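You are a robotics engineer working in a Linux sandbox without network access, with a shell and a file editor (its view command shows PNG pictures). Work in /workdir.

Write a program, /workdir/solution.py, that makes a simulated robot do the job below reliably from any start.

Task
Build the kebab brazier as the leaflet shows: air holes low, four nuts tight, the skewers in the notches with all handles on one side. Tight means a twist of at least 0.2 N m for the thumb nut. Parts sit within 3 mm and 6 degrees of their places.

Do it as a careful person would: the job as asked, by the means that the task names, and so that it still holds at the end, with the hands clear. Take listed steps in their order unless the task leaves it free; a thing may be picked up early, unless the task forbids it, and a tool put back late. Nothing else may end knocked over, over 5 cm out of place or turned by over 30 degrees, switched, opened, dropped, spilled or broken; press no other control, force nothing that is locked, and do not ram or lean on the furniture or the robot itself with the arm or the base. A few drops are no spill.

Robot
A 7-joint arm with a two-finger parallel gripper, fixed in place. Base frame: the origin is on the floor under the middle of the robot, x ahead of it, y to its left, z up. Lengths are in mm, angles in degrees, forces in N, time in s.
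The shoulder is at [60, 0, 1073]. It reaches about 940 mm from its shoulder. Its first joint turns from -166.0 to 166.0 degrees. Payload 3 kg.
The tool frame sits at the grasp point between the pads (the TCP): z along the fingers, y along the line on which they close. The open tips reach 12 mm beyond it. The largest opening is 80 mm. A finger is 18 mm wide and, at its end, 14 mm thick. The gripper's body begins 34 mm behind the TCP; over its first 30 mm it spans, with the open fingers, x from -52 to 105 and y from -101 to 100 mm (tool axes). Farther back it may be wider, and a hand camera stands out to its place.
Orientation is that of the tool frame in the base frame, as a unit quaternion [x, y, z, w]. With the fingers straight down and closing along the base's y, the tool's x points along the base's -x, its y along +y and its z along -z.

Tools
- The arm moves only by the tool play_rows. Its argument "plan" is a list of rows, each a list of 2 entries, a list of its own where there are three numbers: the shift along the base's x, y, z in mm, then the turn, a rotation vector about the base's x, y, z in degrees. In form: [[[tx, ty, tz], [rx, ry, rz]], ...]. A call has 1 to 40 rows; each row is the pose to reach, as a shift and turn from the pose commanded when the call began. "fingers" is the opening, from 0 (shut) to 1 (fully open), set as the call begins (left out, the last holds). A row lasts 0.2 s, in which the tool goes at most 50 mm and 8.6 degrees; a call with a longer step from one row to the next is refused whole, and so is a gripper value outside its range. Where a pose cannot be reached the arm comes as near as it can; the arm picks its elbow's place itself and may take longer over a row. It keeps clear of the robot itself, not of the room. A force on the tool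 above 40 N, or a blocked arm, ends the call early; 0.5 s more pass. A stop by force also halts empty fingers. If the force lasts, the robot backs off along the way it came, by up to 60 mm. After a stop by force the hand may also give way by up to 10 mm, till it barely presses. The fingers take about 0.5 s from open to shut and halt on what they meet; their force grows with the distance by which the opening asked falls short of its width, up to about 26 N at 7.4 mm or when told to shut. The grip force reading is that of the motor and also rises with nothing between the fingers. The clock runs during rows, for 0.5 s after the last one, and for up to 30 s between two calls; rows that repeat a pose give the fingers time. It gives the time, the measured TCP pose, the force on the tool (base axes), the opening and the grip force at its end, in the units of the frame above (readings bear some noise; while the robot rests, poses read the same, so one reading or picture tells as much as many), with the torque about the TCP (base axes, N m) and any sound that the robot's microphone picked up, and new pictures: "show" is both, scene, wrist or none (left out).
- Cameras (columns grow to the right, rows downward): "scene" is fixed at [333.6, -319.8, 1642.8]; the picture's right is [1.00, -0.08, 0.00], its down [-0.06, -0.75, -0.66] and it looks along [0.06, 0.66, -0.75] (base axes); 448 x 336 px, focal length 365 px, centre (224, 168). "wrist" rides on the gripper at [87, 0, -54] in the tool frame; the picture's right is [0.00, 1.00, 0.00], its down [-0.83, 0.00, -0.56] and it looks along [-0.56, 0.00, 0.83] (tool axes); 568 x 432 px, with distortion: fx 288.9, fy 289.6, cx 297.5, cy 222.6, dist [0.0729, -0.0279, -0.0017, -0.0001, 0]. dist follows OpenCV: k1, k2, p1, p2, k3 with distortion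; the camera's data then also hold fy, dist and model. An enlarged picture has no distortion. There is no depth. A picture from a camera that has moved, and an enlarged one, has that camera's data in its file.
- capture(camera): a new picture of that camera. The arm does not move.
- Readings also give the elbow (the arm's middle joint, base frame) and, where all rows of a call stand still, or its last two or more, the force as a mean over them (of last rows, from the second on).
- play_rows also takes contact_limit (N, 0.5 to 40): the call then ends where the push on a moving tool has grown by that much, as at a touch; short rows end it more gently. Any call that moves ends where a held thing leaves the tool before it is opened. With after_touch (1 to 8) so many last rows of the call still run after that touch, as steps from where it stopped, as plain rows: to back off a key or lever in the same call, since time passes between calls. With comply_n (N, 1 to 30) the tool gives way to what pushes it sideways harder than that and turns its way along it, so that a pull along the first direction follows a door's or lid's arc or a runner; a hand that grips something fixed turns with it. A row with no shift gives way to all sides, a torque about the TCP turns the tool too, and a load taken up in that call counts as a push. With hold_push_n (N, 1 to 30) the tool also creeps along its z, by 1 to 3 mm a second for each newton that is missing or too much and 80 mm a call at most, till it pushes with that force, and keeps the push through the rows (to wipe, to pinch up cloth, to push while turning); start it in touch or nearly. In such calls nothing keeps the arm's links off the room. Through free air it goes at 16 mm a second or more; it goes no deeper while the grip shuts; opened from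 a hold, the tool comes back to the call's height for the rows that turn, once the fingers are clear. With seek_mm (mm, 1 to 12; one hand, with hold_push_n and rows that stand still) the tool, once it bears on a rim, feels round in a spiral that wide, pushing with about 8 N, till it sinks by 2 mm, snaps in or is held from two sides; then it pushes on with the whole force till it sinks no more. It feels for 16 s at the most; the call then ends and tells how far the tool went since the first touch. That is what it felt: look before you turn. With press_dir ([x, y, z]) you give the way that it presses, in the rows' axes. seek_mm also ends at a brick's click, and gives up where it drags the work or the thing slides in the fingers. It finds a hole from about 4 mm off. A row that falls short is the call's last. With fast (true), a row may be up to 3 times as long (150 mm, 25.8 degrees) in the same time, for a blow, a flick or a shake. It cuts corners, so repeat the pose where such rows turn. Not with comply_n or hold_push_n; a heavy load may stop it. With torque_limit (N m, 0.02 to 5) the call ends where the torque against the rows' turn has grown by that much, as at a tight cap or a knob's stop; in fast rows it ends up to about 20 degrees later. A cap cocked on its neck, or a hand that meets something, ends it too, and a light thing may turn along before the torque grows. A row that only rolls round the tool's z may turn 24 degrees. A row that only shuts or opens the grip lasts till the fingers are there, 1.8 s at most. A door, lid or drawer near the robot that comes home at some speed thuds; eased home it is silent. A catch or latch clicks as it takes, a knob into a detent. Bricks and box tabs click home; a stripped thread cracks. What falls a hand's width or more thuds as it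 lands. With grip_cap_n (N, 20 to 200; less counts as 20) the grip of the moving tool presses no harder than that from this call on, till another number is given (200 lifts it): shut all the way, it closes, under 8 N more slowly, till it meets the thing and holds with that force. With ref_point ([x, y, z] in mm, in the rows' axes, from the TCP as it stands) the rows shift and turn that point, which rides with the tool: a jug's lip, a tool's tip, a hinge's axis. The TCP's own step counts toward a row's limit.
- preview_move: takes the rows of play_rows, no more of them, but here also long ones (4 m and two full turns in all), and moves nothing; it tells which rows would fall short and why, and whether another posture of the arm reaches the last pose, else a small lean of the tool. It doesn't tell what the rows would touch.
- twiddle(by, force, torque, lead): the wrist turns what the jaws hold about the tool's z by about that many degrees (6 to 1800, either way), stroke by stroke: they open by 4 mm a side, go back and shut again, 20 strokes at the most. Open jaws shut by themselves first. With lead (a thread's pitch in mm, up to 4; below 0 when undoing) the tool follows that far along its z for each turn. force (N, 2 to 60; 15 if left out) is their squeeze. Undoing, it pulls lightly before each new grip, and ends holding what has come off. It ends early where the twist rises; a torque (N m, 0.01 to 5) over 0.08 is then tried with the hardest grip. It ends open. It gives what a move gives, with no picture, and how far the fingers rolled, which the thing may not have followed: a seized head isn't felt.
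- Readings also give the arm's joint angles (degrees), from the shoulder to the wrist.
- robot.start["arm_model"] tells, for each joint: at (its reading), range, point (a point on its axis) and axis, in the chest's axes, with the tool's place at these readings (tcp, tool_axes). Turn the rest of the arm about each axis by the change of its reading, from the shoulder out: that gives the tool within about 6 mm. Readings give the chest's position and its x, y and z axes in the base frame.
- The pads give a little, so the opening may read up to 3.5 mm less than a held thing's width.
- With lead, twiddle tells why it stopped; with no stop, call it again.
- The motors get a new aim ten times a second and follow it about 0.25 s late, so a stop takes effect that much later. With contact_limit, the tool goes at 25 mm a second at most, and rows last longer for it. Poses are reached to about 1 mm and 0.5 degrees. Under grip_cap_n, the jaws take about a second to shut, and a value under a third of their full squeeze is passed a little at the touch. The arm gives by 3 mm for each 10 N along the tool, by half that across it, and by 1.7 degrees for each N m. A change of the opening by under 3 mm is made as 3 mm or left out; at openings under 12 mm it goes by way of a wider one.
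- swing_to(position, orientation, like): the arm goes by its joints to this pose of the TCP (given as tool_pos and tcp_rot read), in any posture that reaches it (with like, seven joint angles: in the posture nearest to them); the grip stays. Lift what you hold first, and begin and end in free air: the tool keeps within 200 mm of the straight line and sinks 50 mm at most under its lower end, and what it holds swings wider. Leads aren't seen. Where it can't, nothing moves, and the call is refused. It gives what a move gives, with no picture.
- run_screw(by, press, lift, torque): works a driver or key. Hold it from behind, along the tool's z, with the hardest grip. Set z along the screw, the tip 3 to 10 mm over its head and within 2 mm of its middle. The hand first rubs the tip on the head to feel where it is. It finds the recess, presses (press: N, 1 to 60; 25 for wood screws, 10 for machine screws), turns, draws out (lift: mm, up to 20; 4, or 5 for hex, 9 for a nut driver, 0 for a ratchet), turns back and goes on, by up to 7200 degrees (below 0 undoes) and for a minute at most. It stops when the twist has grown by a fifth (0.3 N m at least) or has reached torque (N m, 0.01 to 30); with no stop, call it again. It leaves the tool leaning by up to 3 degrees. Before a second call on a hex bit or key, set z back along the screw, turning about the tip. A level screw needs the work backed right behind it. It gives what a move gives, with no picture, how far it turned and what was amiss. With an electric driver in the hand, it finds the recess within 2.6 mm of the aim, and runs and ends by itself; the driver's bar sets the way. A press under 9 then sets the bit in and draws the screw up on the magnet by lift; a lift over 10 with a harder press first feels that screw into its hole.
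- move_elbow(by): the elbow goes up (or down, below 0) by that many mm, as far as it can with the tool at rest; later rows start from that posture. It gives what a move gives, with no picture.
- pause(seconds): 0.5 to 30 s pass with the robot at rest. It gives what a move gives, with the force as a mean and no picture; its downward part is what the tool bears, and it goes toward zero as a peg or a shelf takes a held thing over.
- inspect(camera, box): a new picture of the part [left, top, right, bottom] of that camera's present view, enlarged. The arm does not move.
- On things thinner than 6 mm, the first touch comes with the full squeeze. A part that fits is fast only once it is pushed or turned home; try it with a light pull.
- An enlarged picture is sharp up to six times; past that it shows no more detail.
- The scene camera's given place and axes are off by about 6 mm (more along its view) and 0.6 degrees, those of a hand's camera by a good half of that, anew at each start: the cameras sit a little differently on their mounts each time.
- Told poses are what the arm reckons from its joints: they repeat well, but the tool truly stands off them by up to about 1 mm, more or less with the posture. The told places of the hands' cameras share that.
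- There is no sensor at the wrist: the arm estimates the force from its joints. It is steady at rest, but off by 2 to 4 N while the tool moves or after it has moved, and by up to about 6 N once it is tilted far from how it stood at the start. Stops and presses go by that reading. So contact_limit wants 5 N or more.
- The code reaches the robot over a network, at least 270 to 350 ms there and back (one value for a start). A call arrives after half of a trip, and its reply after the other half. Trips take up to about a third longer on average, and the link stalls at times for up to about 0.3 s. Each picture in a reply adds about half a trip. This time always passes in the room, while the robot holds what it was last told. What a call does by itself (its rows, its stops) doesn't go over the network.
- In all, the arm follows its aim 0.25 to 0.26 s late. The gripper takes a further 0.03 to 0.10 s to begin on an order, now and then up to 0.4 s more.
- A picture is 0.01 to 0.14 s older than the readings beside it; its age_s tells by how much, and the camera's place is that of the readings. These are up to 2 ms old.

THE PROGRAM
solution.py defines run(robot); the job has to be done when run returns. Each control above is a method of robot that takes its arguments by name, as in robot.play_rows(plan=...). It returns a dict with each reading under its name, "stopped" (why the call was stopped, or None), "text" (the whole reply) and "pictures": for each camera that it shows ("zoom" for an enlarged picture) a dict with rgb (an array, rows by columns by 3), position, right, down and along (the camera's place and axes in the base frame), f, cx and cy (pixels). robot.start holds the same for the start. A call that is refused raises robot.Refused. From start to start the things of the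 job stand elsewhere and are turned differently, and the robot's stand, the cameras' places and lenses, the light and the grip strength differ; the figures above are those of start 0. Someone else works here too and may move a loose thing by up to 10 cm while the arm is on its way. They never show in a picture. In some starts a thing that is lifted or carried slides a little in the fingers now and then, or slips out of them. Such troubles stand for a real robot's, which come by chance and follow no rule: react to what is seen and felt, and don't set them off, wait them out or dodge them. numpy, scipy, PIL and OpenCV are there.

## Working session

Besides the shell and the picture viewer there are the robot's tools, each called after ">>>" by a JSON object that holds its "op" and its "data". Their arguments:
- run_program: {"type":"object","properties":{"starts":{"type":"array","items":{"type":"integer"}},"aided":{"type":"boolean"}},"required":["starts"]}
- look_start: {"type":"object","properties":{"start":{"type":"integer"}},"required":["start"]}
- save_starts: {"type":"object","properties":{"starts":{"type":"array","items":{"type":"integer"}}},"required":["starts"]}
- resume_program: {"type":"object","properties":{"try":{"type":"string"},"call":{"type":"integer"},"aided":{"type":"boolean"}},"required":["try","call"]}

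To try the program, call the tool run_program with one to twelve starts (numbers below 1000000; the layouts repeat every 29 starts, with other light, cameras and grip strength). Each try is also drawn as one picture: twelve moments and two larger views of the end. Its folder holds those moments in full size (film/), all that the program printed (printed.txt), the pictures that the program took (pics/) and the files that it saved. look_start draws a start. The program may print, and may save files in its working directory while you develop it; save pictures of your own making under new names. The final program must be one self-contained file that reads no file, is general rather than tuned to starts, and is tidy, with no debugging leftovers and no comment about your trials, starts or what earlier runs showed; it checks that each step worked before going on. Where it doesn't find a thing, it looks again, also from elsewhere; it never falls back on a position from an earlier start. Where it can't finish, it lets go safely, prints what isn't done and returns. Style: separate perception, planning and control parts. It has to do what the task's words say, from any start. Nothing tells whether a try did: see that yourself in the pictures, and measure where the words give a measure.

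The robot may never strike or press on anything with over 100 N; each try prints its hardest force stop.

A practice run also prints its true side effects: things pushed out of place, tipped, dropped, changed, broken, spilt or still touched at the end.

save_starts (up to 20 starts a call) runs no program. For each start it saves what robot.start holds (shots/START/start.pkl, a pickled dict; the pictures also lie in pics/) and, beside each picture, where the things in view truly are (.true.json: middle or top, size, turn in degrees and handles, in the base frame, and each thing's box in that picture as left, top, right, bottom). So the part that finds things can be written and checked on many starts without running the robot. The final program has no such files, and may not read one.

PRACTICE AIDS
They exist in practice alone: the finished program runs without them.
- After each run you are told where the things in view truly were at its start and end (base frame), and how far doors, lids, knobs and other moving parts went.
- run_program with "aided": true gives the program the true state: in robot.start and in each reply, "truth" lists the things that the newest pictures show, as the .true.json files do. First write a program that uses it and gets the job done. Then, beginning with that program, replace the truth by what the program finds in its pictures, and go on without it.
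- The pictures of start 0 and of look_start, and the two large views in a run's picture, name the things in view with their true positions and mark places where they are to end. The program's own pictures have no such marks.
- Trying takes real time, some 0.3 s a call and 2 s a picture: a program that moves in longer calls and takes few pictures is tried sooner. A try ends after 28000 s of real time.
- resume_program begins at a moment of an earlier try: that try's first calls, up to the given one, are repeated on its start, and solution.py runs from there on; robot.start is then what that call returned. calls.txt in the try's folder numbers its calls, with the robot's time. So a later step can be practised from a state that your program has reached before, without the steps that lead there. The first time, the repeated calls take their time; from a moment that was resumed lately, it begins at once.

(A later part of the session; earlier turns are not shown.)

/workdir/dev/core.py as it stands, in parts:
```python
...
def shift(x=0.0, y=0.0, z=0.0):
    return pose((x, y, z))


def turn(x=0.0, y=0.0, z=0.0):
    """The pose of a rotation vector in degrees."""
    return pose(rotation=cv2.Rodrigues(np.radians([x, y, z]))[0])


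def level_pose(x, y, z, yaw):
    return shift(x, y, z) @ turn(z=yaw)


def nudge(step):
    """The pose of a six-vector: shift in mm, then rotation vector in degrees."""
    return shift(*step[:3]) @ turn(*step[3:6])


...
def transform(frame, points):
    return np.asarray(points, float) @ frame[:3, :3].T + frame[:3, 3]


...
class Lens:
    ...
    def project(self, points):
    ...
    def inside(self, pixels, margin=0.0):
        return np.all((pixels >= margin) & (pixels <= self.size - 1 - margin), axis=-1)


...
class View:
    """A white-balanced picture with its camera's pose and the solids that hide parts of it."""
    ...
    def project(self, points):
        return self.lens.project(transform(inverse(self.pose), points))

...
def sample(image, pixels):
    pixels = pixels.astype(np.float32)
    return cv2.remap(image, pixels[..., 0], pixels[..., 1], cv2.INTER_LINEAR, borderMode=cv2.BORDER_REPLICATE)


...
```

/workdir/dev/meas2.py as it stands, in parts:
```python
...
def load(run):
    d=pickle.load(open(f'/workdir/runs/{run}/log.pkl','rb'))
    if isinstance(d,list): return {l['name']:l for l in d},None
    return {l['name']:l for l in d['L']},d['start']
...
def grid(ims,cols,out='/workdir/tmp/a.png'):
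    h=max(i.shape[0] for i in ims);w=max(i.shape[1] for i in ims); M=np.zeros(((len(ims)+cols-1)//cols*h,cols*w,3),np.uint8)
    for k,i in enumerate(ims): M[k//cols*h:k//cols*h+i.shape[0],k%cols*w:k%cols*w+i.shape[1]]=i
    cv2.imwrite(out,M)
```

```bash
cd /workdir/runs; cat > ../tmp/e7.py <<'EOF'
import glob,ast,numpy as np
for f in sorted(glob.glob('017_*/out.txt')):
    n=0
    print(f)
    for l in open(f):
        if "[('shut'" not in l: print('  ',l.strip()[:300]); continue
        name,r=l.split(' ',1); r=ast.literal_eval(r); n+=1
        p=[q[2] for q in r if q[2]]
        if len(r)<5 or np.ptp(p,axis=0).max()>1.5 or len(set(q[3] for q in r if q[2]))>1: print('  ',name,[(q[0],q[1],q[2],q[3]) for q in r])
    print('  n',n)
EOF
python3 ../tmp/e7.py
```

```text
017_start1/out.txt
   notchedrail6 moved, seen at h 60 [166.0, 485.0, 749.0] -47.0 ([157.0, 514.0, 749.0], -47.0)
   notchedrail6 [('shut', 5.9, [1.0, 1.0, 11.0], 0), ('up', 5.9, [0.0, -1.0, 11.0], 0), ('far', 5.9, [0.0, -1.0, 11.0], 0), ('back', 5.9, [0.0, -0.0, 11.0], 0), ('low', 5.9, [0.0, -0.0, 11.0], 0)]
   shortplate8 [('shut', 2.2, [0.0, -0.0, 26.0], 0), ('up', 2.2, [0.0, 0.0, 26.0], 0), ('far', 2.2, [-1.0, 0.0, 26.0], 0), ('back', 2.2, [0.0, 0.0, 26.0], 0), ('low', 2.2, [1.0, 0.0, 26.0], 0)]
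   shortskewer12 [('shut', 14.6, [-30.0, 58.0, 3.0], 9), ('up', 14.6, [-70.0, -0.0, 4.0], 0), ('far', 14.6, [-71.0, -0.0, 4.0], 1), ('back', 14.6, [-70.0, -0.0, 4.0], 1), ('low', 14.6, [-70.0, -1.0, 4.0], 1)]
   shortskewer15 [('shut', 14.6, [5.0, -65.0, 23.0], 2), ('up', 14.6, [-71.0, -0.0, 5.0], 0), ('far', 14.6, [-71.0, -1.0, 5.0], 1), ('back', 14.6, [-71.0, -0.0, 4.0], 0), ('low', 14.6, [-72.0, -0.0, 4.0], 0)]
  n 13
017_start10/out.txt
   cornerpost1 [('shut', 21.8, [-0.0, 1.0, 25.0], 0), ('up', 21.8, [0.0, 1.0, 26.0], 0), ('far', 21.8, [-0.0, 1.0, 26.0], 1), ('back', 21.8, [-0.0, 1.0, 25.0], 1), ('low', 21.8, [-1.0, 1.0, 26.0], 1)]
   cornerpost2 [('shut', 21.8, [-0.0, 1.0, 25.0], 0), ('up', 21.8, [-0.0, 0.0, 25.0], 0), ('far', 21.8, [-0.0, 0.0, 25.0], 1), ('back', 21.8, [-0.0, 1.0, 25.0], 0), ('low', 21.8, [-0.0, -0.0, 26.0], 0)]
   longplate4 [('shut', 2.3, [-27.0, -0.0, 26.0], 0), ('up', 2.3, [-26.0, 0.0, 26.0], 0), ('far', 2.3, [-25.0, 0.0, 27.0], 0), ('back', 2.3, [-26.0, 1.0, 26.0], 0), ('low', 2.3, [-26.0, 1.0, 27.0], 0)]
   shortplate5 [('shut', 2.1, [-0.0, -0.0, 26.0], 0), ('up', 2.1, [-1.0, 1.0, 26.0], 0), ('far', 2.1, [1.0, 1.0, 27.0], 0), ('back', 2.1, [-0.0, 0.0, 26.0], 0), ('low', 2.1, [-0.0, 1.0, 26.0], 0)]
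   coalgrate10 [('shut', 7.5, [-0.0, 0.0, 22.0], 0), ('up', 7.5, [-0.0, 1.0, 22.0], 0), ('far', 7.5, [1.0, 0.0, 22.0], 0), ('back', 7.5, [-1.0, 0.0, 23.0], 0), ('low', 7.5, [-0.0, 0.0, 22.0], 0)]
  n 12
017_start14/out.txt
   cornerpost0 [('shut', 21.9, [1.0, 0.0, 25.0], 0), ('up', 21.9, [0.0, 0.0, 25.0], 0), ('far', 21.9, [1.0, 0.0, 26.0], 0), ('back', 21.9, [0.0, 0.0, 25.0], 0), ('low', 21.9, [0.0, -0.0, 24.0], 0)]
   cornerpost1 [('shut', 21.9, [0.0, -0.0, 25.0], 0), ('up', 21.9, [0.0, -0.0, 25.0], 0), ('far', 21.9, [0.0, -0.0, 25.0], 0), ('back', 21.9, [0.0, 0.0, 25.0], 1), ('low', 21.9, [1.0, -1.0, 25.0], 0)]
   cornerpost2 [('shut', 21.9, [1.0, 0.0, 33.0], 0), ('up', 21.9, [1.0, 1.0, 32.0], 2), ('far', 21.9, [1.0, 1.0, 33.0], 2), ('back', 21.9, [0.0, 1.0, 33.0], 2), ('low', 21.9, [1.0, 1.0, 32.0], 2)]
   cornerpost3 [('shut', 21.9, [-0.0, -0.0, 34.0], 0), ('up', 21.9, [-0.0, -0.0, 35.0], 1), ('far', 21.9, [-0.0, -0.0, 34.0], 0), ('back', 21.9, [-1.0, 0.0, 34.0], 0), ('low', 21.9, [-1.0, 0.0, 34.0], 0)]
   notchedrail6 [('shut', 5.8, [0.0, -0.0, 11.0], 0), ('up', 5.8, [0.0, 0.0, 14.0], 0), ('far', 5.8, [-0.0, 1.0, 14.0], 0), ('back', 5.8, [0.0, -0.0, 14.0], 0), ('low', 5.8, [0.0, -0.0, 14.0], 0)]
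   shortskewer12 [('shut', 14.8, [-70.0, -1.0, 3.0], 1), ('up', 14.8, [-70.0, -1.0, 3.0], 1), ('far', 14.8, [-70.0, -1.0, 3.0], 2), ('back', 14.8, [-70.0, 0.0, 4.0], 2), ('low', 14.8, [-70.0, 0.0, 4.0], 2)]
   shortskewer13 [('shut', 14.8, [-70.0, -0.0, 4.0], 1), ('up', 14.8, [-71.0, 0.0, 5.0], 1), ('far', 14.8, [-70.0, 0.0, 5.0], 0), ('back', 14.8, [-70.0, -0.0, 5.0], 1), ('low', 14.8, [-70.0, 0.0, 5.0], 1)]
   shortskewer14 [('shut', 14.8, [-26.0, -49.0, 4.0], 8), ('up', 14.8, [-71.0, -1.0, 4.0], 2), ('far', 14.8, [-70.0, -0.0, 4.0], 1), ('back', 14.8, [-71.0, -0.0, 4.0], 2), ('low', 14.8, [-26.0, -48.0, 29.0], 8)]
  n 12
017_start15/out.txt
   cornerpost3 [('shut', 22.0, [-0.0, 0.0, 25.0], 0), ('up', 22.0, [1.0, 0.0, 25.0], 0), ('far', 22.0, [0.0, -0.0, 28.0], 0), ('back', 22.0, [1.0, 0.0, 27.0], 0), ('low', 22.0, [0.0, 0.0, 28.0], 0)]
   coalgrate10 [('shut', 7.5, [1.0, 0.0, 22.0], 0), ('up', 7.5, [0.0, 0.0, 22.0], 0), ('far', 7.5, [1.0, -1.0, 24.0], 2), ('back', 7.5, [-3.0, 0.0, 24.0], 2), ('low', 7.5, [-3.0, -0.0, 24.0], 2)]
   shortskewer13 [('shut', 14.8, [-70.0, 0.0, 4.0], 0), ('up', 14.8, [-70.0, 0.0, 4.0], 0), ('far', 14.8, [-70.0, 0.0, 5.0], 1), ('back', 14.8, [-70.0, 0.0, 5.0], 0), ('low', 14.8, [-71.0, 0.0, 4.0], 0)]
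   shortskewer14 [('shut', 14.8, [-70.0, -0.0, 4.0], 1), ('up', 14.8, [-70.0, 1.0, 5.0], 1), ('far', 14.8, [-69.0, -0.0, 6.0], 5), ('back', 14.8, [-69.0, -0.0, 6.0], 5), ('low', 14.8, [-70.0, -0.0, 6.0], 5)]
  n 11
017_start2/out.txt
   cornerpost1 [('shut', 21.8, [0.0, -1.0, 25.0], 0), ('up', 21.8, [0.0, -1.0, 25.0], 0), ('far', 21.8, [1.0, -0.0, 25.0], 1), ('back', 21.8, [-0.0, 0.0, 25.0], 1), ('low', 21.8, [-0.0, -0.0, 25.0], 1)]
   longplate7 [('shut', 2.3, [-27.0, -0.0, 26.0], 0), ('up', 2.3, [-26.0, -0.0, 26.0], 0), ('far', 2.3, [-28.0, -0.0, 26.0], 0), ('back', 2.3, [-27.0, -0.0, 26.0], 0), ('low', 2.3, [-27.0, 0.0, 26.0], 0)]
  n 14
017_start3/out.txt
   cornerpost0 [('shut', 21.8, [0.0, 0.0, 25.0], 1), ('up', 21.8, [0.0, -0.0, 25.0], 1), ('far', 21.8, [1.0, 0.0, 25.0], 0), ('back', 21.8, [0.0, 0.0, 25.0], 0), ('low', 21.8, [0.0, -0.0, 26.0], 0)]
   LOST  33.2, -53.2]
   elbow: [88.0, 187.9, 1338.1]
   joints allow a turn about the tool's z of: [190.0, -190.0]
   chest position: [-0.3, -0.1, 1072.9]
   chest axes: [[1.0, 0.0, 0.0], [0.0, 1.0, 0.0001], [0.0, -0.0001, 1.0]]
   stopped in row 5: the held thing left the tool; the commanded pose is now the measured one
   notchedrail6 [('shut', 5.8, [1.0, -0.0, 18.0], 0), ('up', 0.0, [2.0, -11.0, 105.0], 0)]
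   {'name': 'notched rail', 'centre': [131.0, 560.0, 749.0], 'size': [254.0, 22.0, 18.0], 'yaw': -39.0, 'tilt': 0, 'foot_top_z': [740.0, 758.0]}
   LOST 60.8, -61.4]
   elbow: [172.0, 247.9, 1253.1]
   joints allow a turn about the tool's z of: [200.0, -160.0]
   chest position: [-0.3, -0.1, 1072.9]
   chest axes: [[1.0, 0.0, 0.0], [0.0, 1.0, 0.0001], [0.0, -0.0001, 1.0]]
   stopped in row 6: the held thing left the tool; the commanded pose is now the measured one
   shortplate8 [('shut', 2.2, [0.0, -0.0, 26.0], 0), ('up', 0.0, [-1.0, -11.0, 172.0], 90)]
   {'name': 'short plate', 'centre': [372.0, 680.0, 761.0], 'size': [96.0, 3.0, 60.0], 'yaw': -53.0, 'tilt': 90, 'foot_top_z': [760.0, 762.0]}
   LOST  -1.3, 35.9, -56.9]
   elbow: [115.1, 164.0, 1349.9]
   joints allow a turn about the tool's z of: [200.0, -190.0]
   chest position: [-0.3, -0.0, 1072.9]
   chest axes: [[1.0, 0.0, 0.0], [0.0, 1.0, 0.0], [0.0, 0.0, 1.0]]
   stopped in row 6: the held thing left the tool; the commanded pose is now the measured one
   notchedrail9 [('shut', 5.8, [-1.0, -0.0, 11.0], 0), ('up', 0.0, [-1.0, -44.0, 132.0], 126)]
   {'name': 'notched rail', 'centre': [255.0, 558.0, 748.0], 'size': [254.0, 22.0, 18.0], 'yaw': -50.0, 'tilt': 126, 'foot_top_z': [734.0, 762.0]}
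   coalgrate10 moved, seen at h 60 [300.0, 612.0, 766.0] 131.0 ([291.0, 641.0, 766.0], 131.0)
   shortskewer15 [('shut', 15.0, [-14.0, -63.0, 23.0], 2), ('up', 15.0, [-70.0, 0.0, 6.0], 1), ('far', 15.0, [-70.0, 0.0, 4.0], 1), ('back', 15.0, [-70.0, -0.0, 6.0], 1), ('low', 15.0, [-70.0, -0.0, 5.0], 1)]
  n 12
017_start5/out.txt
   notchedrail6 moved, seen at h 60 [90.0, 496.0, 749.0] -44.0 ([124.0, 436.0, 749.0], -43.0)
  n 14
017_start7/out.txt
   cornerpost3 [('shut', 22.0, [1.0, 0.0, 25.0], 0), ('up', 22.0, [1.0, 1.0, 25.0], 0), ('far', 22.0, [0.0, 0.0, 25.0], 1), ('back', 22.0, [0.0, -1.0, 25.0], 0), ('low', 22.0, [0.0, -0.0, 25.0], 0)]
   longplate4 [('shut', 2.5, [-27.0, -0.0, 26.0], 0), ('up', 2.5, [-27.0, 1.0, 26.0], 0), ('far', 2.5, [-27.0, 1.0, 26.0], 0), ('back', 2.5, [-25.0, 0.0, 29.0], 2), ('low', 2.5, [-26.0, 0.0, 29.0], 2)]
   longplate7 [('shut', 2.5, [-27.0, 0.0, 26.0], 0), ('up', 2.5, [-27.0, -0.0, 26.0], 0), ('far', 2.5, [-27.0, 0.0, 26.0], 1), ('back', 2.5, [-27.0, -0.0, 26.0], 0), ('low', 2.5, [-27.0, 0.0, 26.0], 0)]
   LOST  [-2.0, 1.5, -0.4]
   mean force: [-1.98, 1.49, -0.32]
   torque: [-0.17, -0.15, 0.06]
   opening: 0.0
   gripper_force: 21.4
   joint angles: [70.2, 22.2, 2.1, 104.7, -1.2, 53.2, -63.5]
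   elbow: [122.9, 185.0, 1334.9]
   chest position: [0.1, 0.1, 1073.2]
   chest axes: [[1.0, 0.0, 0.0], [0.0, 1.0, 0.0], [0.0, 0.0, 1.0]]
   coalgrate10 [('shut', 7.5, [0.0, 0.0, 22.0], 0), ('up', 7.5, [0.0, 0.0, 22.0], 0), ('far', 7.5, [1.0, 0.0, 22.0], 0), ('back', 0.0, [-7.0, -4.0, 197.0], 0)]
   {'name': 'coal grate', 'centre': [255.0, 616.0, 766.0], 'size': [200.0, 84.0, 51.0], 'yaw': -40.0, 'tilt': 0, 'foot_top_z': [740.0, 791.0]}
  n 13
```

```bash
cd /workdir
cat > tmp/t3.py <<'EOF'
import sys; sys.path.insert(0,'/workdir/dev')
from meas2 import *
for s,ns in ((14,['cornerpost2','cornerpost3']),(3,['notchedrail6','shortplate8','notchedrail9']),(7,['coalgrate10'])):
    d=pickle.load(open(f'/workdir/runs/017_start{s}/log.pkl','rb'))
    for l in d['L']:
        if l['name'].split('_')[0] in ns: print(s,l['name'],l['tool'][:3,3],l['q'])
    if s==3: ims=[l['pic']['rgb'][...,::-1] for l in d['L'] if l['name'].endswith('lost')]
    if s==7: ims+=[l['pic']['rgb'][...,::-1] for l in d['L'] if l['name'].endswith('lost')]
grid(ims,2)
EOF
python3 tmp/t3.py; grep -n -i "stop" runs/017_start14/calls.txt runs/017_start14/printed.txt| head; sed -n 50,64p runs/017_start14/calls.txt
```

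```text
14 cornerpost2_h164 [801.3 142.2 959.9] [ 9.8 44.7  1.6 68.2 -1.2 67.1 26.6]
14 cornerpost2_h110 [801.  141.9 906.4] [ 9.8 47.8  1.5 70.7 -1.3 61.5 26.6]
14 cornerpost2_h60 [801.4 142.  855.7] [ 9.9 51.9  1.4 71.1 -1.3 57.  26.6]
14 cornerpost2_h25 [800.8 142.4 821.4] [10.  55.1  1.3 70.7 -1.3 54.1 26.7]
14 cornerpost2_shut [801.7 141.5 803.6] [10.9 57.3  0.3 69.5 -2.1 53.2 27.9]
14 cornerpost2_up [800.5 141.8 960.2] [ 9.9 44.5  1.4 68.3 -0.9 67.2 26.3]
14 cornerpost2_far [609.8  18.5 972.7] [  0.3   7.4   1.7 124.6  -0.2  48.2   0.2]
14 cornerpost2_back [801.  142.1 960. ] [ 9.9 44.7  1.5 68.1 -1.1 67.3 26.4]
14 cornerpost2_low [801.  141.9 821.2] [10.  55.3  1.2 70.4 -1.2 54.4 26.5]
14 cornerpost3_h164 [ 628.  -212.1  960. ] [-20.3  17.   -0.2 113.1   0.1  49.8  27.4]
14 cornerpost3_h110 [ 628.  -212.1  906. ] [-20.1  21.9  -0.4 114.7   0.2  43.3  27.3]
14 cornerpost3_h60 [ 628.  -211.9  856. ] [-19.9  27.2  -0.6 115.1   0.4  37.7  27.2]
14 cornerpost3_h25 [ 628.  -211.9  821.3] [-19.8  31.3  -0.6 114.6   0.6  34.   27.1]
14 cornerpost3_shut [ 627.8 -211.8  805. ] [-19.9  33.3  -0.6 114.4   0.7  32.3  26.9]
14 cornerpost3_up [ 628.2 -211.9  961. ] [-18.9  17.1  -1.5 112.7   0.3  50.5  27.3]
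14 cornerpost3_far [609.8  19.1 972.9] [  1.5   7.3   0.5 124.6  -0.1  48.2   0.2]
14 cornerpost3_back [ 628.2 -211.8  960. ] [-19.9  17.   -0.6 113.1   0.2  49.8  27.4]
14 cornerpost3_low [ 628.  -211.6  821. ] [-19.5  31.3  -0.9 114.7   0.8  33.9  27. ]
3 notchedrail6_h200 [122.7 553.3 960. ] [ 78.8   9.4   4.8 124.1  -1.5  46.3 -53.4]
3 notchedrail6_h110 [123.3 553.2 870.2] [ 81.3  19.    2.2 126.1  -1.7  34.7 -53.2]
3 notchedrail6_h60 [123.1 552.8 819.9] [ 80.9  25.4   2.4 125.7  -2.7  28.7 -52.5]
3 notchedrail6_h25 [123.1 553.  784.8] [ 80.9  30.3   2.4 124.6  -3.5  24.9 -51.9]
3 notchedrail6_shut [122.4 554.8 766.8] [ 79.8  33.3   3.3 122.8  -3.1  24.8 -52.4]
3 notchedrail6_up [122.6 552.6 854.5] [ 80.1  21.    3.4 126.   -1.9  33.2 -53.2]
3 notchedrail6_lost [122.3 552.  959.5] [ 78.4   9.4   5.2 124.1  -1.   46.7 -53.8]
3 shortplate8_h159 [363.7 671.8 960.3] [ 66.3  40.3  -1.   75.5   0.9  64.  -61.6]
3 shortplate8_h110 [363.6 671.9 911.2] [ 66.   43.5  -0.5  77.6   0.6  58.8 -61.5]
3 shortplate8_h60 [364.3 671.6 861.3] [ 65.6  47.5   0.   78.2   0.2  54.2 -61.4]
3 shortplate8_h25 [364.3 671.9 825.9] [ 65.4  51.    0.3  77.5  -0.1  51.3 -61.2]
3 shortplate8_shut [363.9 672.  801.3] [ 66.6  53.6  -1.3  76.8   1.6  49.5 -62. ]
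3 shortplate8_up [363.8 672.  933.2] [ 65.8  41.9  -0.2  77.    0.3  60.8 -61.4]
3 shortplate8_lost [363.7 672.1 960.2] [ 65.6  40.3   0.1  75.5   0.1  64.  -61.2]
3 notchedrail9_h200 [221.8 528.6 960.1] [ 68.6   8.8   4.5 125.   -1.1  46.  -57.1]
3 notchedrail9_h110 [222.6 528.9 870.3] [ 71.5  18.5   1.5 126.9  -1.   34.3 -57.2]
3 notchedrail9_h60 [222.4 529.2 820.1] [ 71.1  25.1   1.7 126.3  -1.7  28.4 -56.6]
3 notchedrail9_h25 [222.  528.9 785.1] [ 71.   29.9   1.8 125.4  -2.3  24.5 -56.1]
3 notchedrail9_shut [222.3 529.1 760. ] [ 72.2  33.5   0.7 124.3  -1.1  22.1 -57. ]
3 notchedrail9_up [222.3 528.4 879.9] [ 70.5  17.4   2.4 126.7  -1.3  35.9 -56.9]
3 notchedrail9_lost [222.1 528.1 959.9] [ 69.4   8.9   3.6 124.8  -0.9  46.4 -57.3]
7 coalgrate10_h172 [253.2 611.  960.3] [ 70.1  22.5   2.5 104.7  -1.   52.9 -64.8]
7 coalgrate10_h110 [253.2 611.  898.2] [ 69.6  27.8   3.  106.4  -1.7  45.8 -64.3]
7 coalgrate10_h60 [252.9 611.2 848.2] [ 69.3  32.9   3.3 106.6  -2.4  40.6 -63.8]
7 coalgrate10_h25 [253.  611.3 813. ] [ 70.7  36.9   1.9 106.   -1.5  37.2 -64.4]
7 coalgrate10_shut [253.  611.1 787.6] [ 70.5  39.9   2.  105.3  -1.9  34.9 -64.3]
7 coalgrate10_up [253.2 611.3 960.4] [ 68.2  22.6   4.6 104.6  -2.   53.  -64.1]
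7 coalgrate10_far [424.9 411.8 972.8] [ 47.7   7.3   0.8 124.8   0.   48.    0. ]
7 coalgrate10_back [257.  608.9 963.1] [ 70.2  22.2   2.1 104.7  -1.2  53.2 -63.5]
7 coalgrate10_lost [257.  608.9 963.1] [ 70.2  22.2   2.1 104.7  -1.2  53.2 -63.5]
50 69.2 s play_rows
51 69.5 s capture
52 72.1 s play_rows
53 74.1 s play_rows
54 76.6 s play_rows
55 79.6 s swing_to
56 81.0 s pause
57 82.7 s play_rows
58 84.0 s play_rows
59 84.3 s capture
60 86.3 s play_rows
61 86.7 s capture
62 88.5 s play_rows
63 89.0 s capture
64 90.7 s play_rows
```

View /workdir/tmp/a.png

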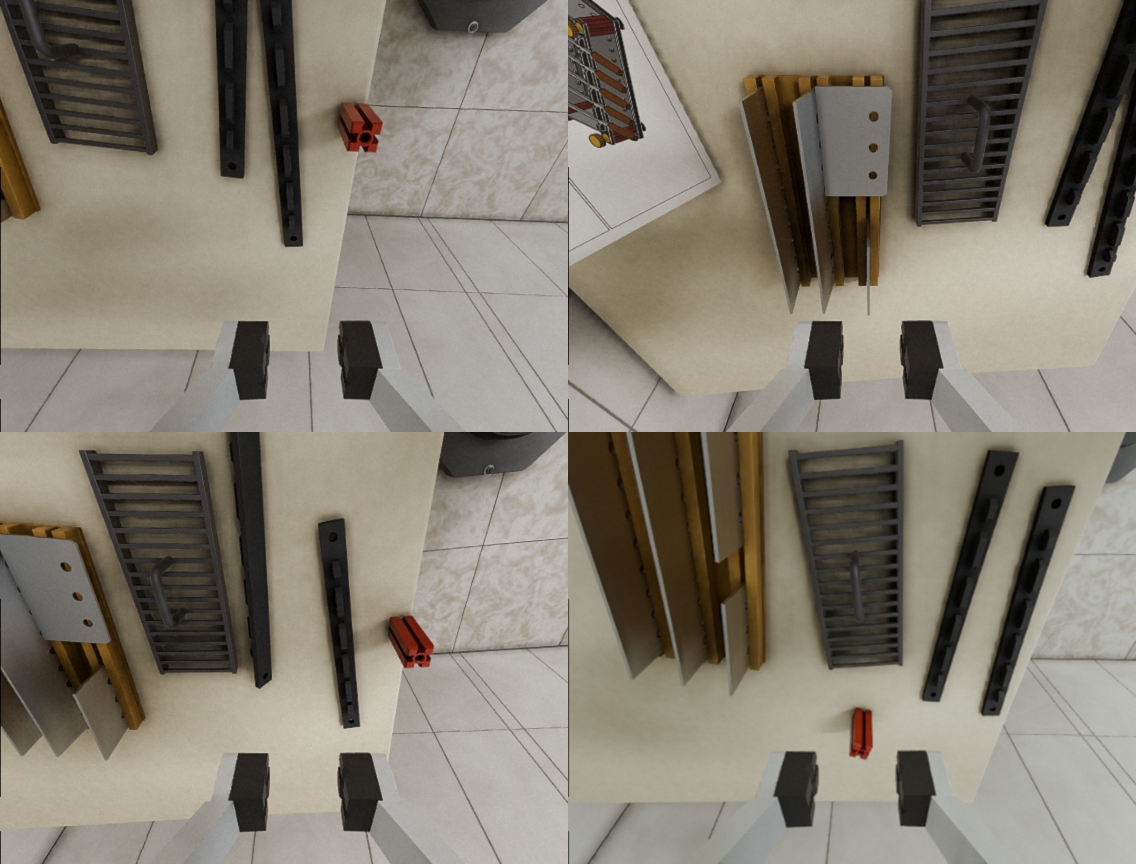

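```bash
cd /workdir; cat > tmp/t4.py <<'EOF'
import sys; sys.path.insert(0,'/workdir/dev')
from meas2 import *
HE=pickle.load(open('/workdir/tmp/HE2.pkl','rb'))
S={}
seen={}
for s in (1,2,5,7,10,14,15):
    D,st=load(f'008_start{s}')
    tab=np.median(np.vstack([D[n]['pic']['rgb'][40:280].reshape(-1,3) for n in ('sv0','sv1','sv3','cal0','cal1','cal2','cal3')]),0)
    print(s,tab,[int(np.median(D[n]['pic']['rgb'][...,1])) for n in ('sv0','sv1','sv2','sv3','sv4','cal0','cal1')])
    d=pickle.load(open(f'/workdir/runs/017_start{s}/log.pkl','rb'))
    for l in d['L']:
        for t in l['truth']:
            if t['name'] not in('corner post','long plate','short plate','coal grate','notched rail','short skewer'): seen.setdefault((s,t['name'],tuple(t['centre'])),t)
    for l in d['L']:
        if not('_h' in l['name'] or 'far' in l['name']) or l['name'].endswith('h25'): continue
        v=View(l['pic'],nudge(HE[s][0]),tab.mean()/tab); lev=np.percentile(v.rgb[:290].mean(2),70)
        def add(k,pts):
            u=v.project(np.array(pts,float)); ok=v.lens.inside(u,3)&(u[:,1]<295)
            if ok.any(): S.setdefault(k,[]).append(sample(v.rgb,u[ok][None])[0]/lev)
        for t in l['truth']:
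            O=level_pose(*t['centre'],t['yaw']); n=t['name']
            if t['centre'][2]>900: continue
            if n=='corner post': add('post',transform(O,[(6,6,28),(-6,6,28),(6,-6,10),(-6,-6,10)]))
            if 'plate' in n: add('ptop',transform(O,[(x,0,30) for x in(-30,0,30)]))
            if 'rail' in n: add('rail',transform(O,[(x,y,-3) for x in(-90,0,90) for y in(-7,7)]))
            if 'grate' in n: add('grate',transform(O,[(x,y,-14) for x in(-80,0,80) for y in(-40,40)]))
            if 'skewer' in n and t['tilt']==0: add('handle',transform(O,[(0,y,2) for y in(-105,-90,-75)])); add('blade',transform(O,[(0,y,2) for y in(-20,0,20,80)]))
            if 'nut' in n: add('nut',transform(O,[(x,y,11) for x in(-6,0,6) for y in(-6,0,6)]))
            if 'rest' in n: add('rest',transform(O,[(x,y,10) for x in(-98,98) for y in(-55,55)]))
for k,t in seen.items():
    if 'nut' not in k[1]: print(k[0],t['name'],t['centre'],t['size'],t['yaw'],t['tilt'],t['foot_top_z'])
for k,c in S.items():
    c=np.vstack(c); r,g,b=c.T
    print(k,len(c),'L',np.percentile(c.mean(1),[5,25,50,75,95]),'a',np.percentile((r-g)/(r+g+.08),[5,25,50,75,95]),'b',np.percentile((g-b)/(g+b+.08),[5,25,50,75,95]))
EOF
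python3 tmp/t4.py
```

```text
1 [169. 152. 126.] [170, 160, 158, 168, 175, 153, 151]
2 [164. 146. 123.] [163, 157, 177, 196, 175, 152, 148]
5 [147. 136. 111.] [151, 144, 164, 178, 174, 140, 138]
7 [151. 145. 126.] [151, 162, 170, 177, 178, 147, 143]
10 [165. 147. 121.] [163, 152, 164, 189, 186, 148, 147]
14 [139. 132. 112.] [135, 140, 143, 170, 159, 142, 135]
15 [149. 139. 118.] [143, 144, 157, 175, 178, 142, 136]
post 1359 L [0.16 0.32 0.41 0.48 0.6 ] a [0.32 0.43 0.47 0.5  0.61] b [0.02 0.11 0.16 0.25 0.42]
ptop 972 L [0.46 0.69 0.78 0.86 1.01] a [-0.02 -0.01 -0.01  0.    0.04] b [-0.05 -0.04 -0.03 -0.01  0.04]
grate 822 L [0.25 0.31 0.35 0.43 0.56] a [-0.03 -0.02 -0.01 -0.    0.01] b [-0.07 -0.05 -0.04 -0.02  0.  ]
blade 719 L [0.72 0.75 0.78 0.82 0.92] a [-0.03 -0.02 -0.02 -0.02 -0.01] b [-0.06 -0.05 -0.04 -0.04 -0.03]
handle 644 L [0.3  0.35 0.38 0.42 0.48] a [0.17 0.19 0.2  0.21 0.21] b [0.15 0.23 0.26 0.28 0.31]
rail 966 L [0.06 0.11 0.15 0.2  0.33] a [-0.03 -0.02 -0.01 -0.    0.02] b [-0.06 -0.05 -0.04 -0.02  0.02]
```

```bash
cd /workdir; cat > tmp/t5.py <<'EOF'
import sys; sys.path.insert(0,'/workdir/dev')
from meas2 import *
def ramp(v,a,b): return np.clip((v-a)/(b-a),0,1)
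ims=[]
for s,n in ((1,'sv3'),(5,'sv1'),(14,'sv0'),(10,'sv3')):
    D,st=load(f'008_start{s}')
    tab=np.median(np.vstack([D[n]['pic']['rgb'][40:280].reshape(-1,3) for n in ('sv0','sv1','sv3','cal0','cal1','cal2','cal3')]),0)
    raw=D[n]['pic']['rgb']; c=cv2.GaussianBlur(raw.astype(np.float32),(0,0),.7)/tab; c/=np.percentile(c[:290].mean(2),60)
    r,g,b=c.transpose(2,0,1); L=c.mean(2); A=(r-g)/(r+g+.08); B=(g-b)/(g+b+.08); W=(r-b)/(r+b+.08)
    out=np.zeros(raw.shape)
    out+=(ramp(L,.62,.45)*ramp(W,.15,.05))[...,None]*[90,90,90]
    out+=ramp(A,.27,.36)[...,None]*[255,0,0]
    out+=(ramp(A,.11,.16)*ramp(A,.32,.26)*ramp(B/np.maximum(A,.01),2.0,1.6))[...,None]*[255,0,255]
    out+=(ramp(B,.10,.18)*ramp(B/np.maximum(A,.01),1.6,2.0)*ramp(B/np.maximum(A,.01),4.2,3.4))[...,None]*[0,200,0]
    out+=(ramp(B,.10,.2)*ramp(B/np.maximum(A,.01),3.4,4.2))[...,None]*[255,255,0]
    out+=(ramp(W,-.015,-.04)*ramp(L,.4,.55))[...,None]*[0,120,255]
    ims+=[raw[...,::-1],np.clip(out,0,255).astype(np.uint8)[...,::-1]]
grid(ims,2)
EOF
python3 tmp/t5.py
```

```text
(no output)
```

View /workdir/tmp/a.png

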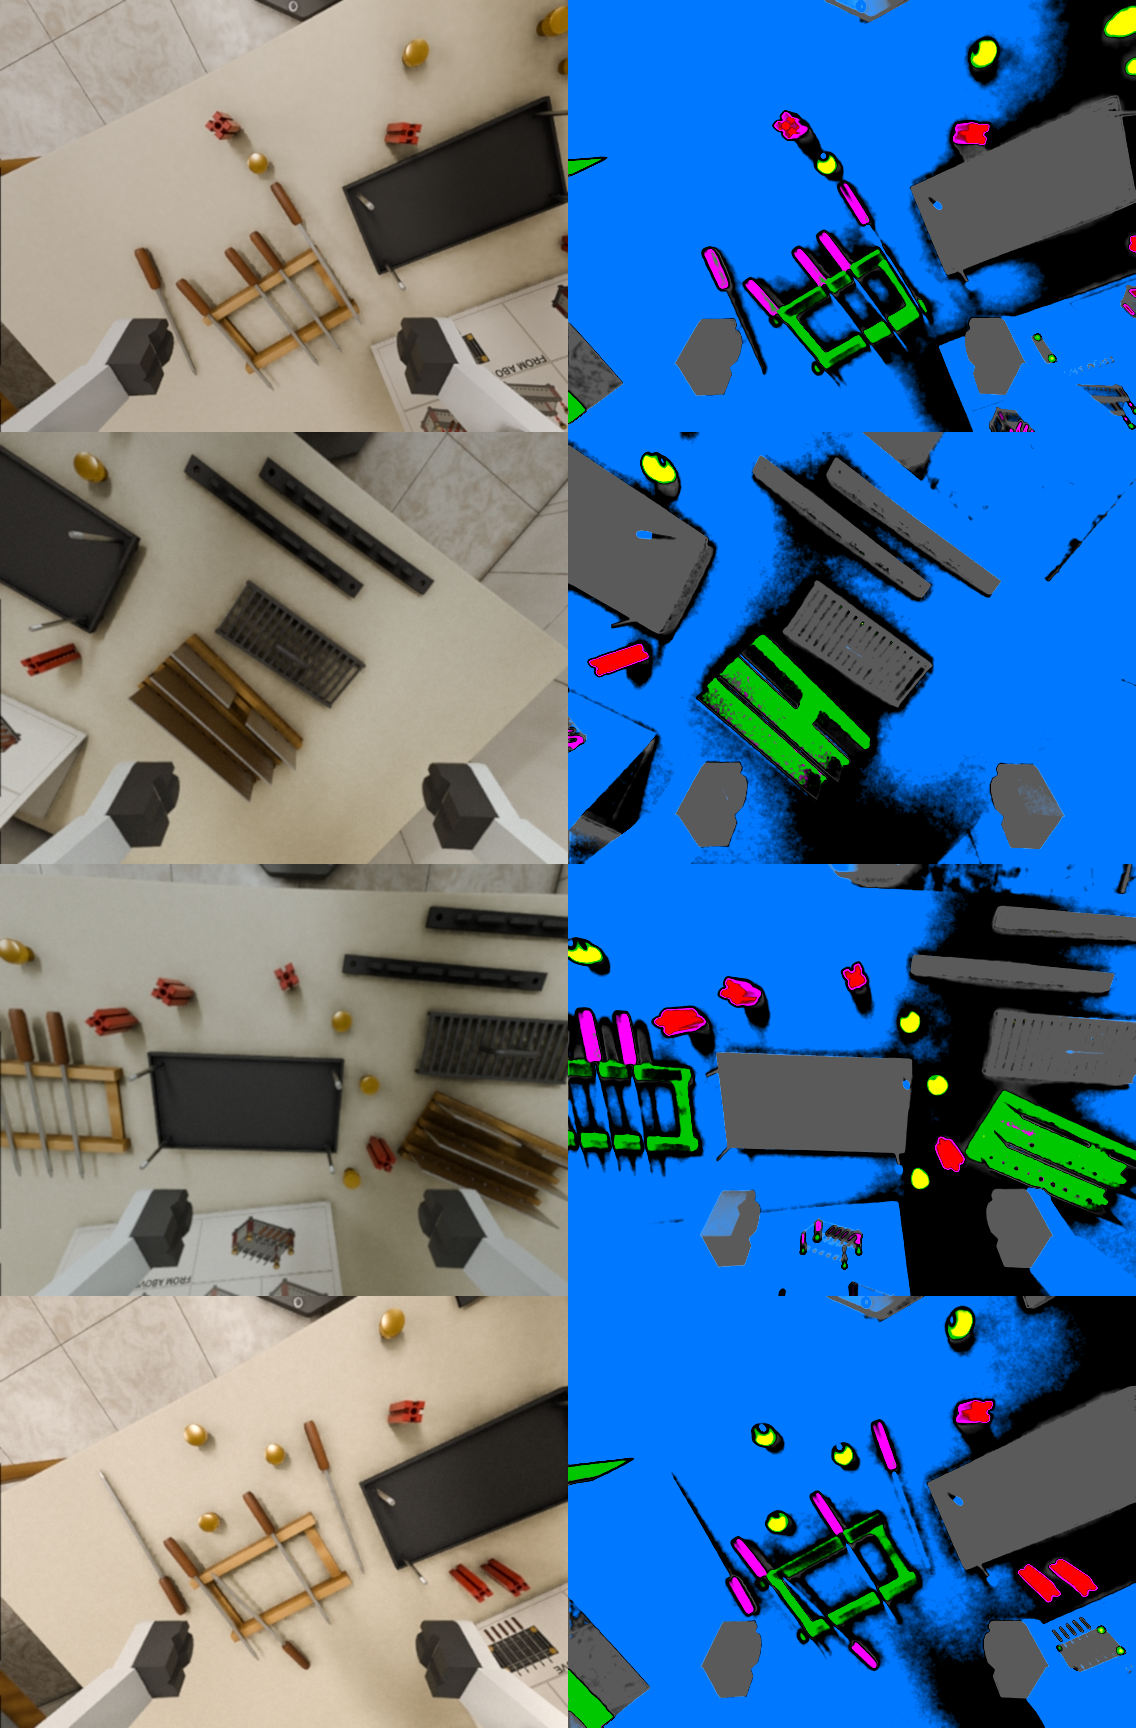

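```bash
cd /workdir; cat >> dev/meas2.py <<'EOF'
def ortho(v,frame,xr,yr,sc=4,gain=1.0,step=10):
    xs=np.arange(xr[0],xr[1],1/sc); ys=np.arange(yr[1],yr[0],-1/sc); X,Y=np.meshgrid(xs,ys)
    u=v.project(transform(frame,np.stack([X,Y,0*X],-1))); im=np.clip(sample(v.rgb,u)*gain,0,255).astype(np.uint8)[...,::-1].copy()
    for x in range(int(np.ceil(xr[0]/step))*step,int(xr[1]),step):
        c=int((x-xr[0])*sc); cv2.line(im,(c,0),(c,8),(0,255,0)); cv2.putText(im,str(x),(c-10,20),0,.33,(0,255,0))
    for y in range(int(np.ceil(yr[0]/step))*step,int(yr[1]),step):
        c=int((yr[1]-y)*sc); cv2.line(im,(0,c),(8,c),(0,255,0)); cv2.putText(im,str(y),(10,c+3),0,.33,(0,255,0))
    return im
HE0=nudge(pickle.load(open('/workdir/tmp/HE2.pkl','rb'))[0][0])
EOF
cat > tmp/t6.py <<'EOF'
import sys; sys.path.insert(0,'/workdir/dev')
from meas2 import *
D,_=load('012_start0'); E,_=load('011_start0')
R=level_pose(212,778,762,-50)
ims=[ortho(View(D['short1_held']['pic'],HE0),R,(-125,125),(-65,65),3.4),ortho(View(D['long1_held']['pic'],HE0),R,(-125,125),(-65,65),3.4)]
G=level_pose(103,623,751,-36)
ims+=[ortho(View(D['grate_pre']['pic'],HE0),G,(-125,125),(-65,65),3.4,1.6)]
B=level_pose(379.9,451.8,740,135.1)
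ims+=[ortho(View(D['end']['pic'],HE0),B@shift(z=29),(-125,125),(-65,65),3.4,3)]
F,_=load('009_start0'); H,_=load('016_start0')
ims+=[ortho(View(H['sk0_in']['pic'],HE0),B@shift(0,56.5,18)@turn(z=180)@turn(x=90),(-125,125),(-20,110),3.4,1.3)]
ims+=[ortho(View(D['grate_held']['pic'],HE0),D['grate_held']['tool']@turn(x=180)@shift(z=-48+11),(-125,125),(-65,65),3.4,1.3)]
grid(ims,2)
EOF
python3 tmp/t6.py; grep -l leaflet shots/*/pics/*.true.json | head -3; python3 - <<'EOF'
import json,glob
for f in sorted(glob.glob('/workdir/shots/*/pics/*.true.json')):
    for t in json.load(open(f))['things']:
        if t['name'] not in('corner post','long plate','short plate','coal grate','notched rail','short skewer','thumb nut'): print(f[15:30],{k:v for k,v in t.items() if k!='box'})
EOF
```

```text
(no output)
```

View /workdir/tmp/a.png

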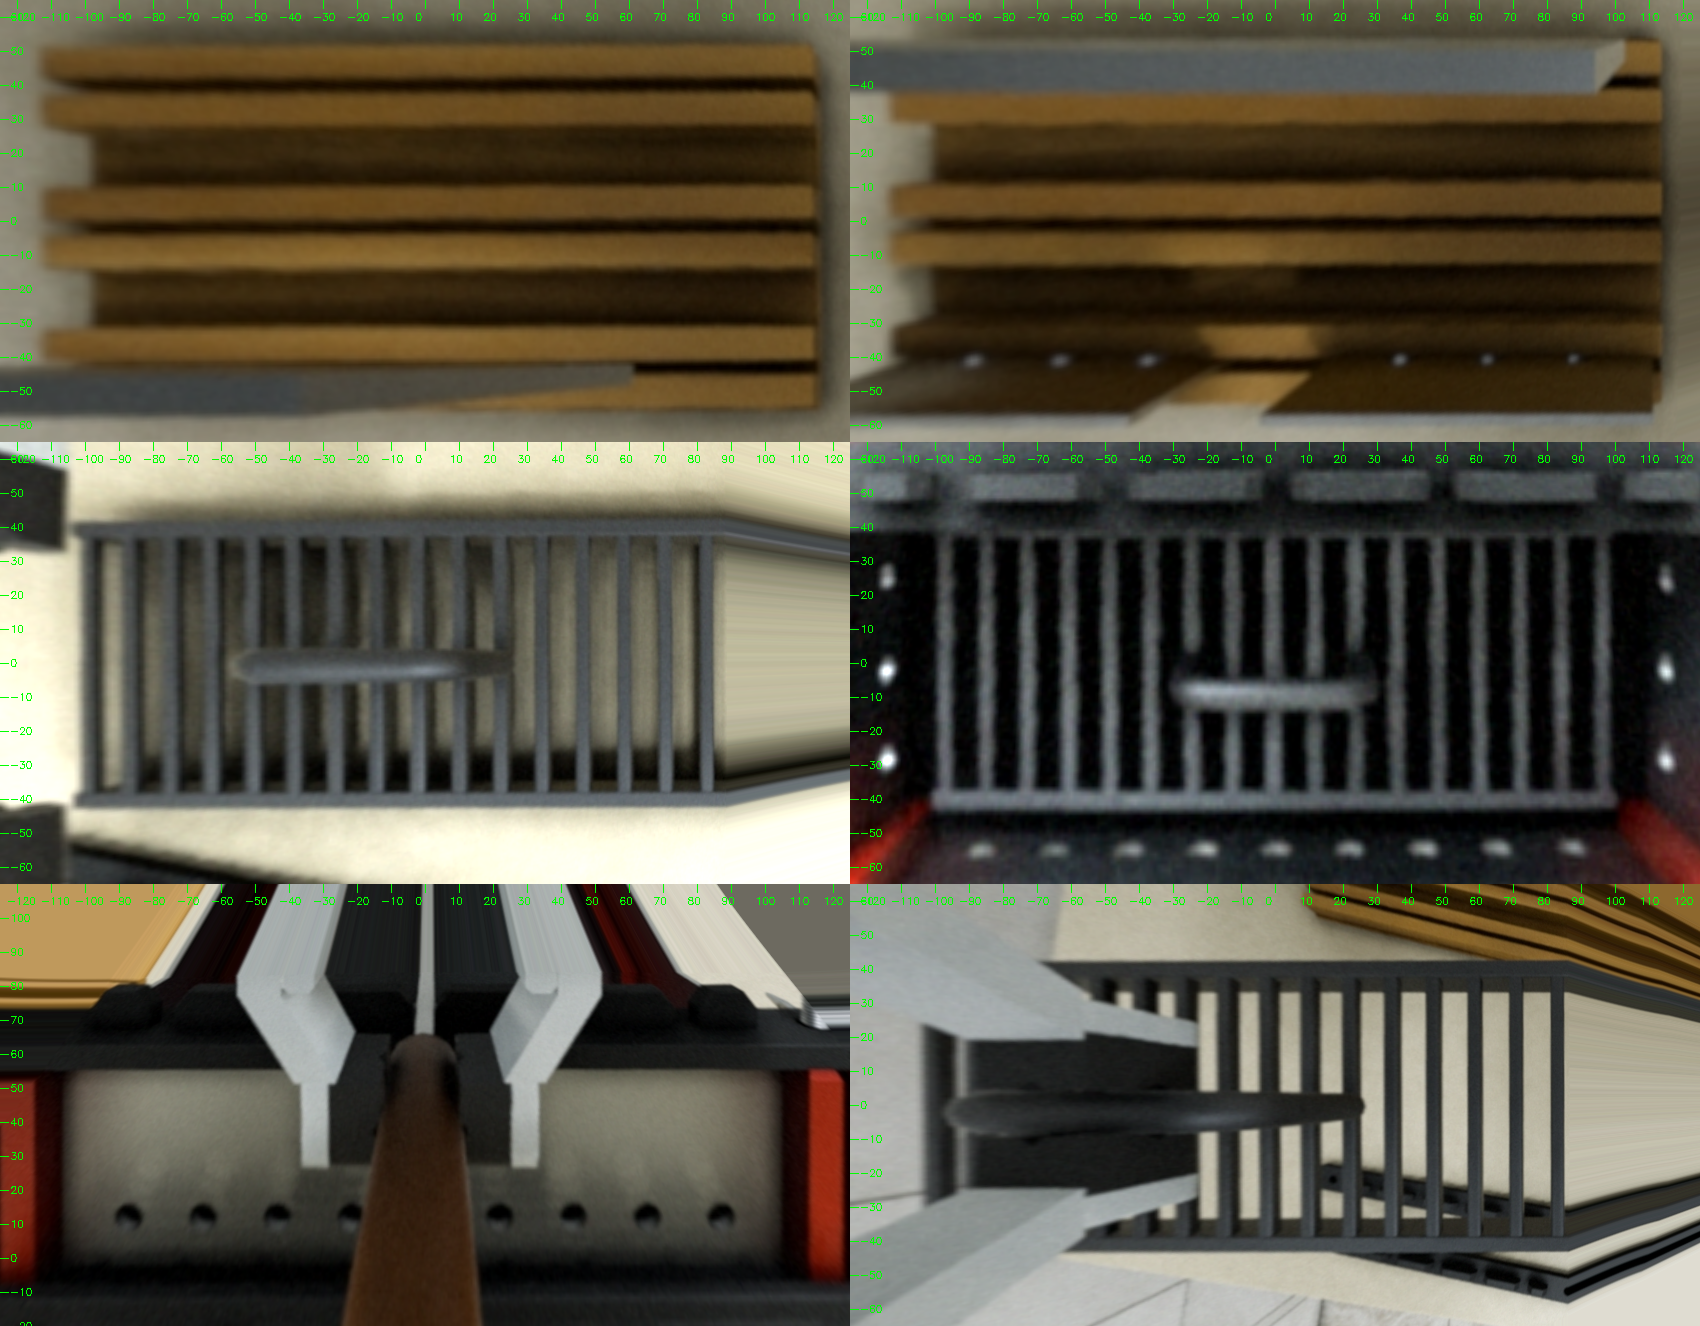

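```bash
cd /workdir; cat > tmp/t7.py <<'EOF'
import sys; sys.path.insert(0,'/workdir/dev')
from meas2 import *
HE=pickle.load(open('/workdir/tmp/HE2.pkl','rb'))
ims=[]
for s in (0,1,7,14):
    D,st=load(f'008_start{s}'); b=HE[s][2]; B=level_pose(b[0],b[1],740,b[3]+180)
    v=View(D['cal1']['pic'],nudge(HE[s][0])); ims.append(ortho(v,B,(-280,280),(120,420),1.4,1.2,20))
    v=View(st['pictures']['scene']); 
    F=B@shift(0,240,0)@turn(x=60); ims.append(ortho(v,F,(-280,280),(-20,340),1.4,1.2,20))
grid(ims,2)
EOF
python3 tmp/t7.py
```

```text
(no output)
```

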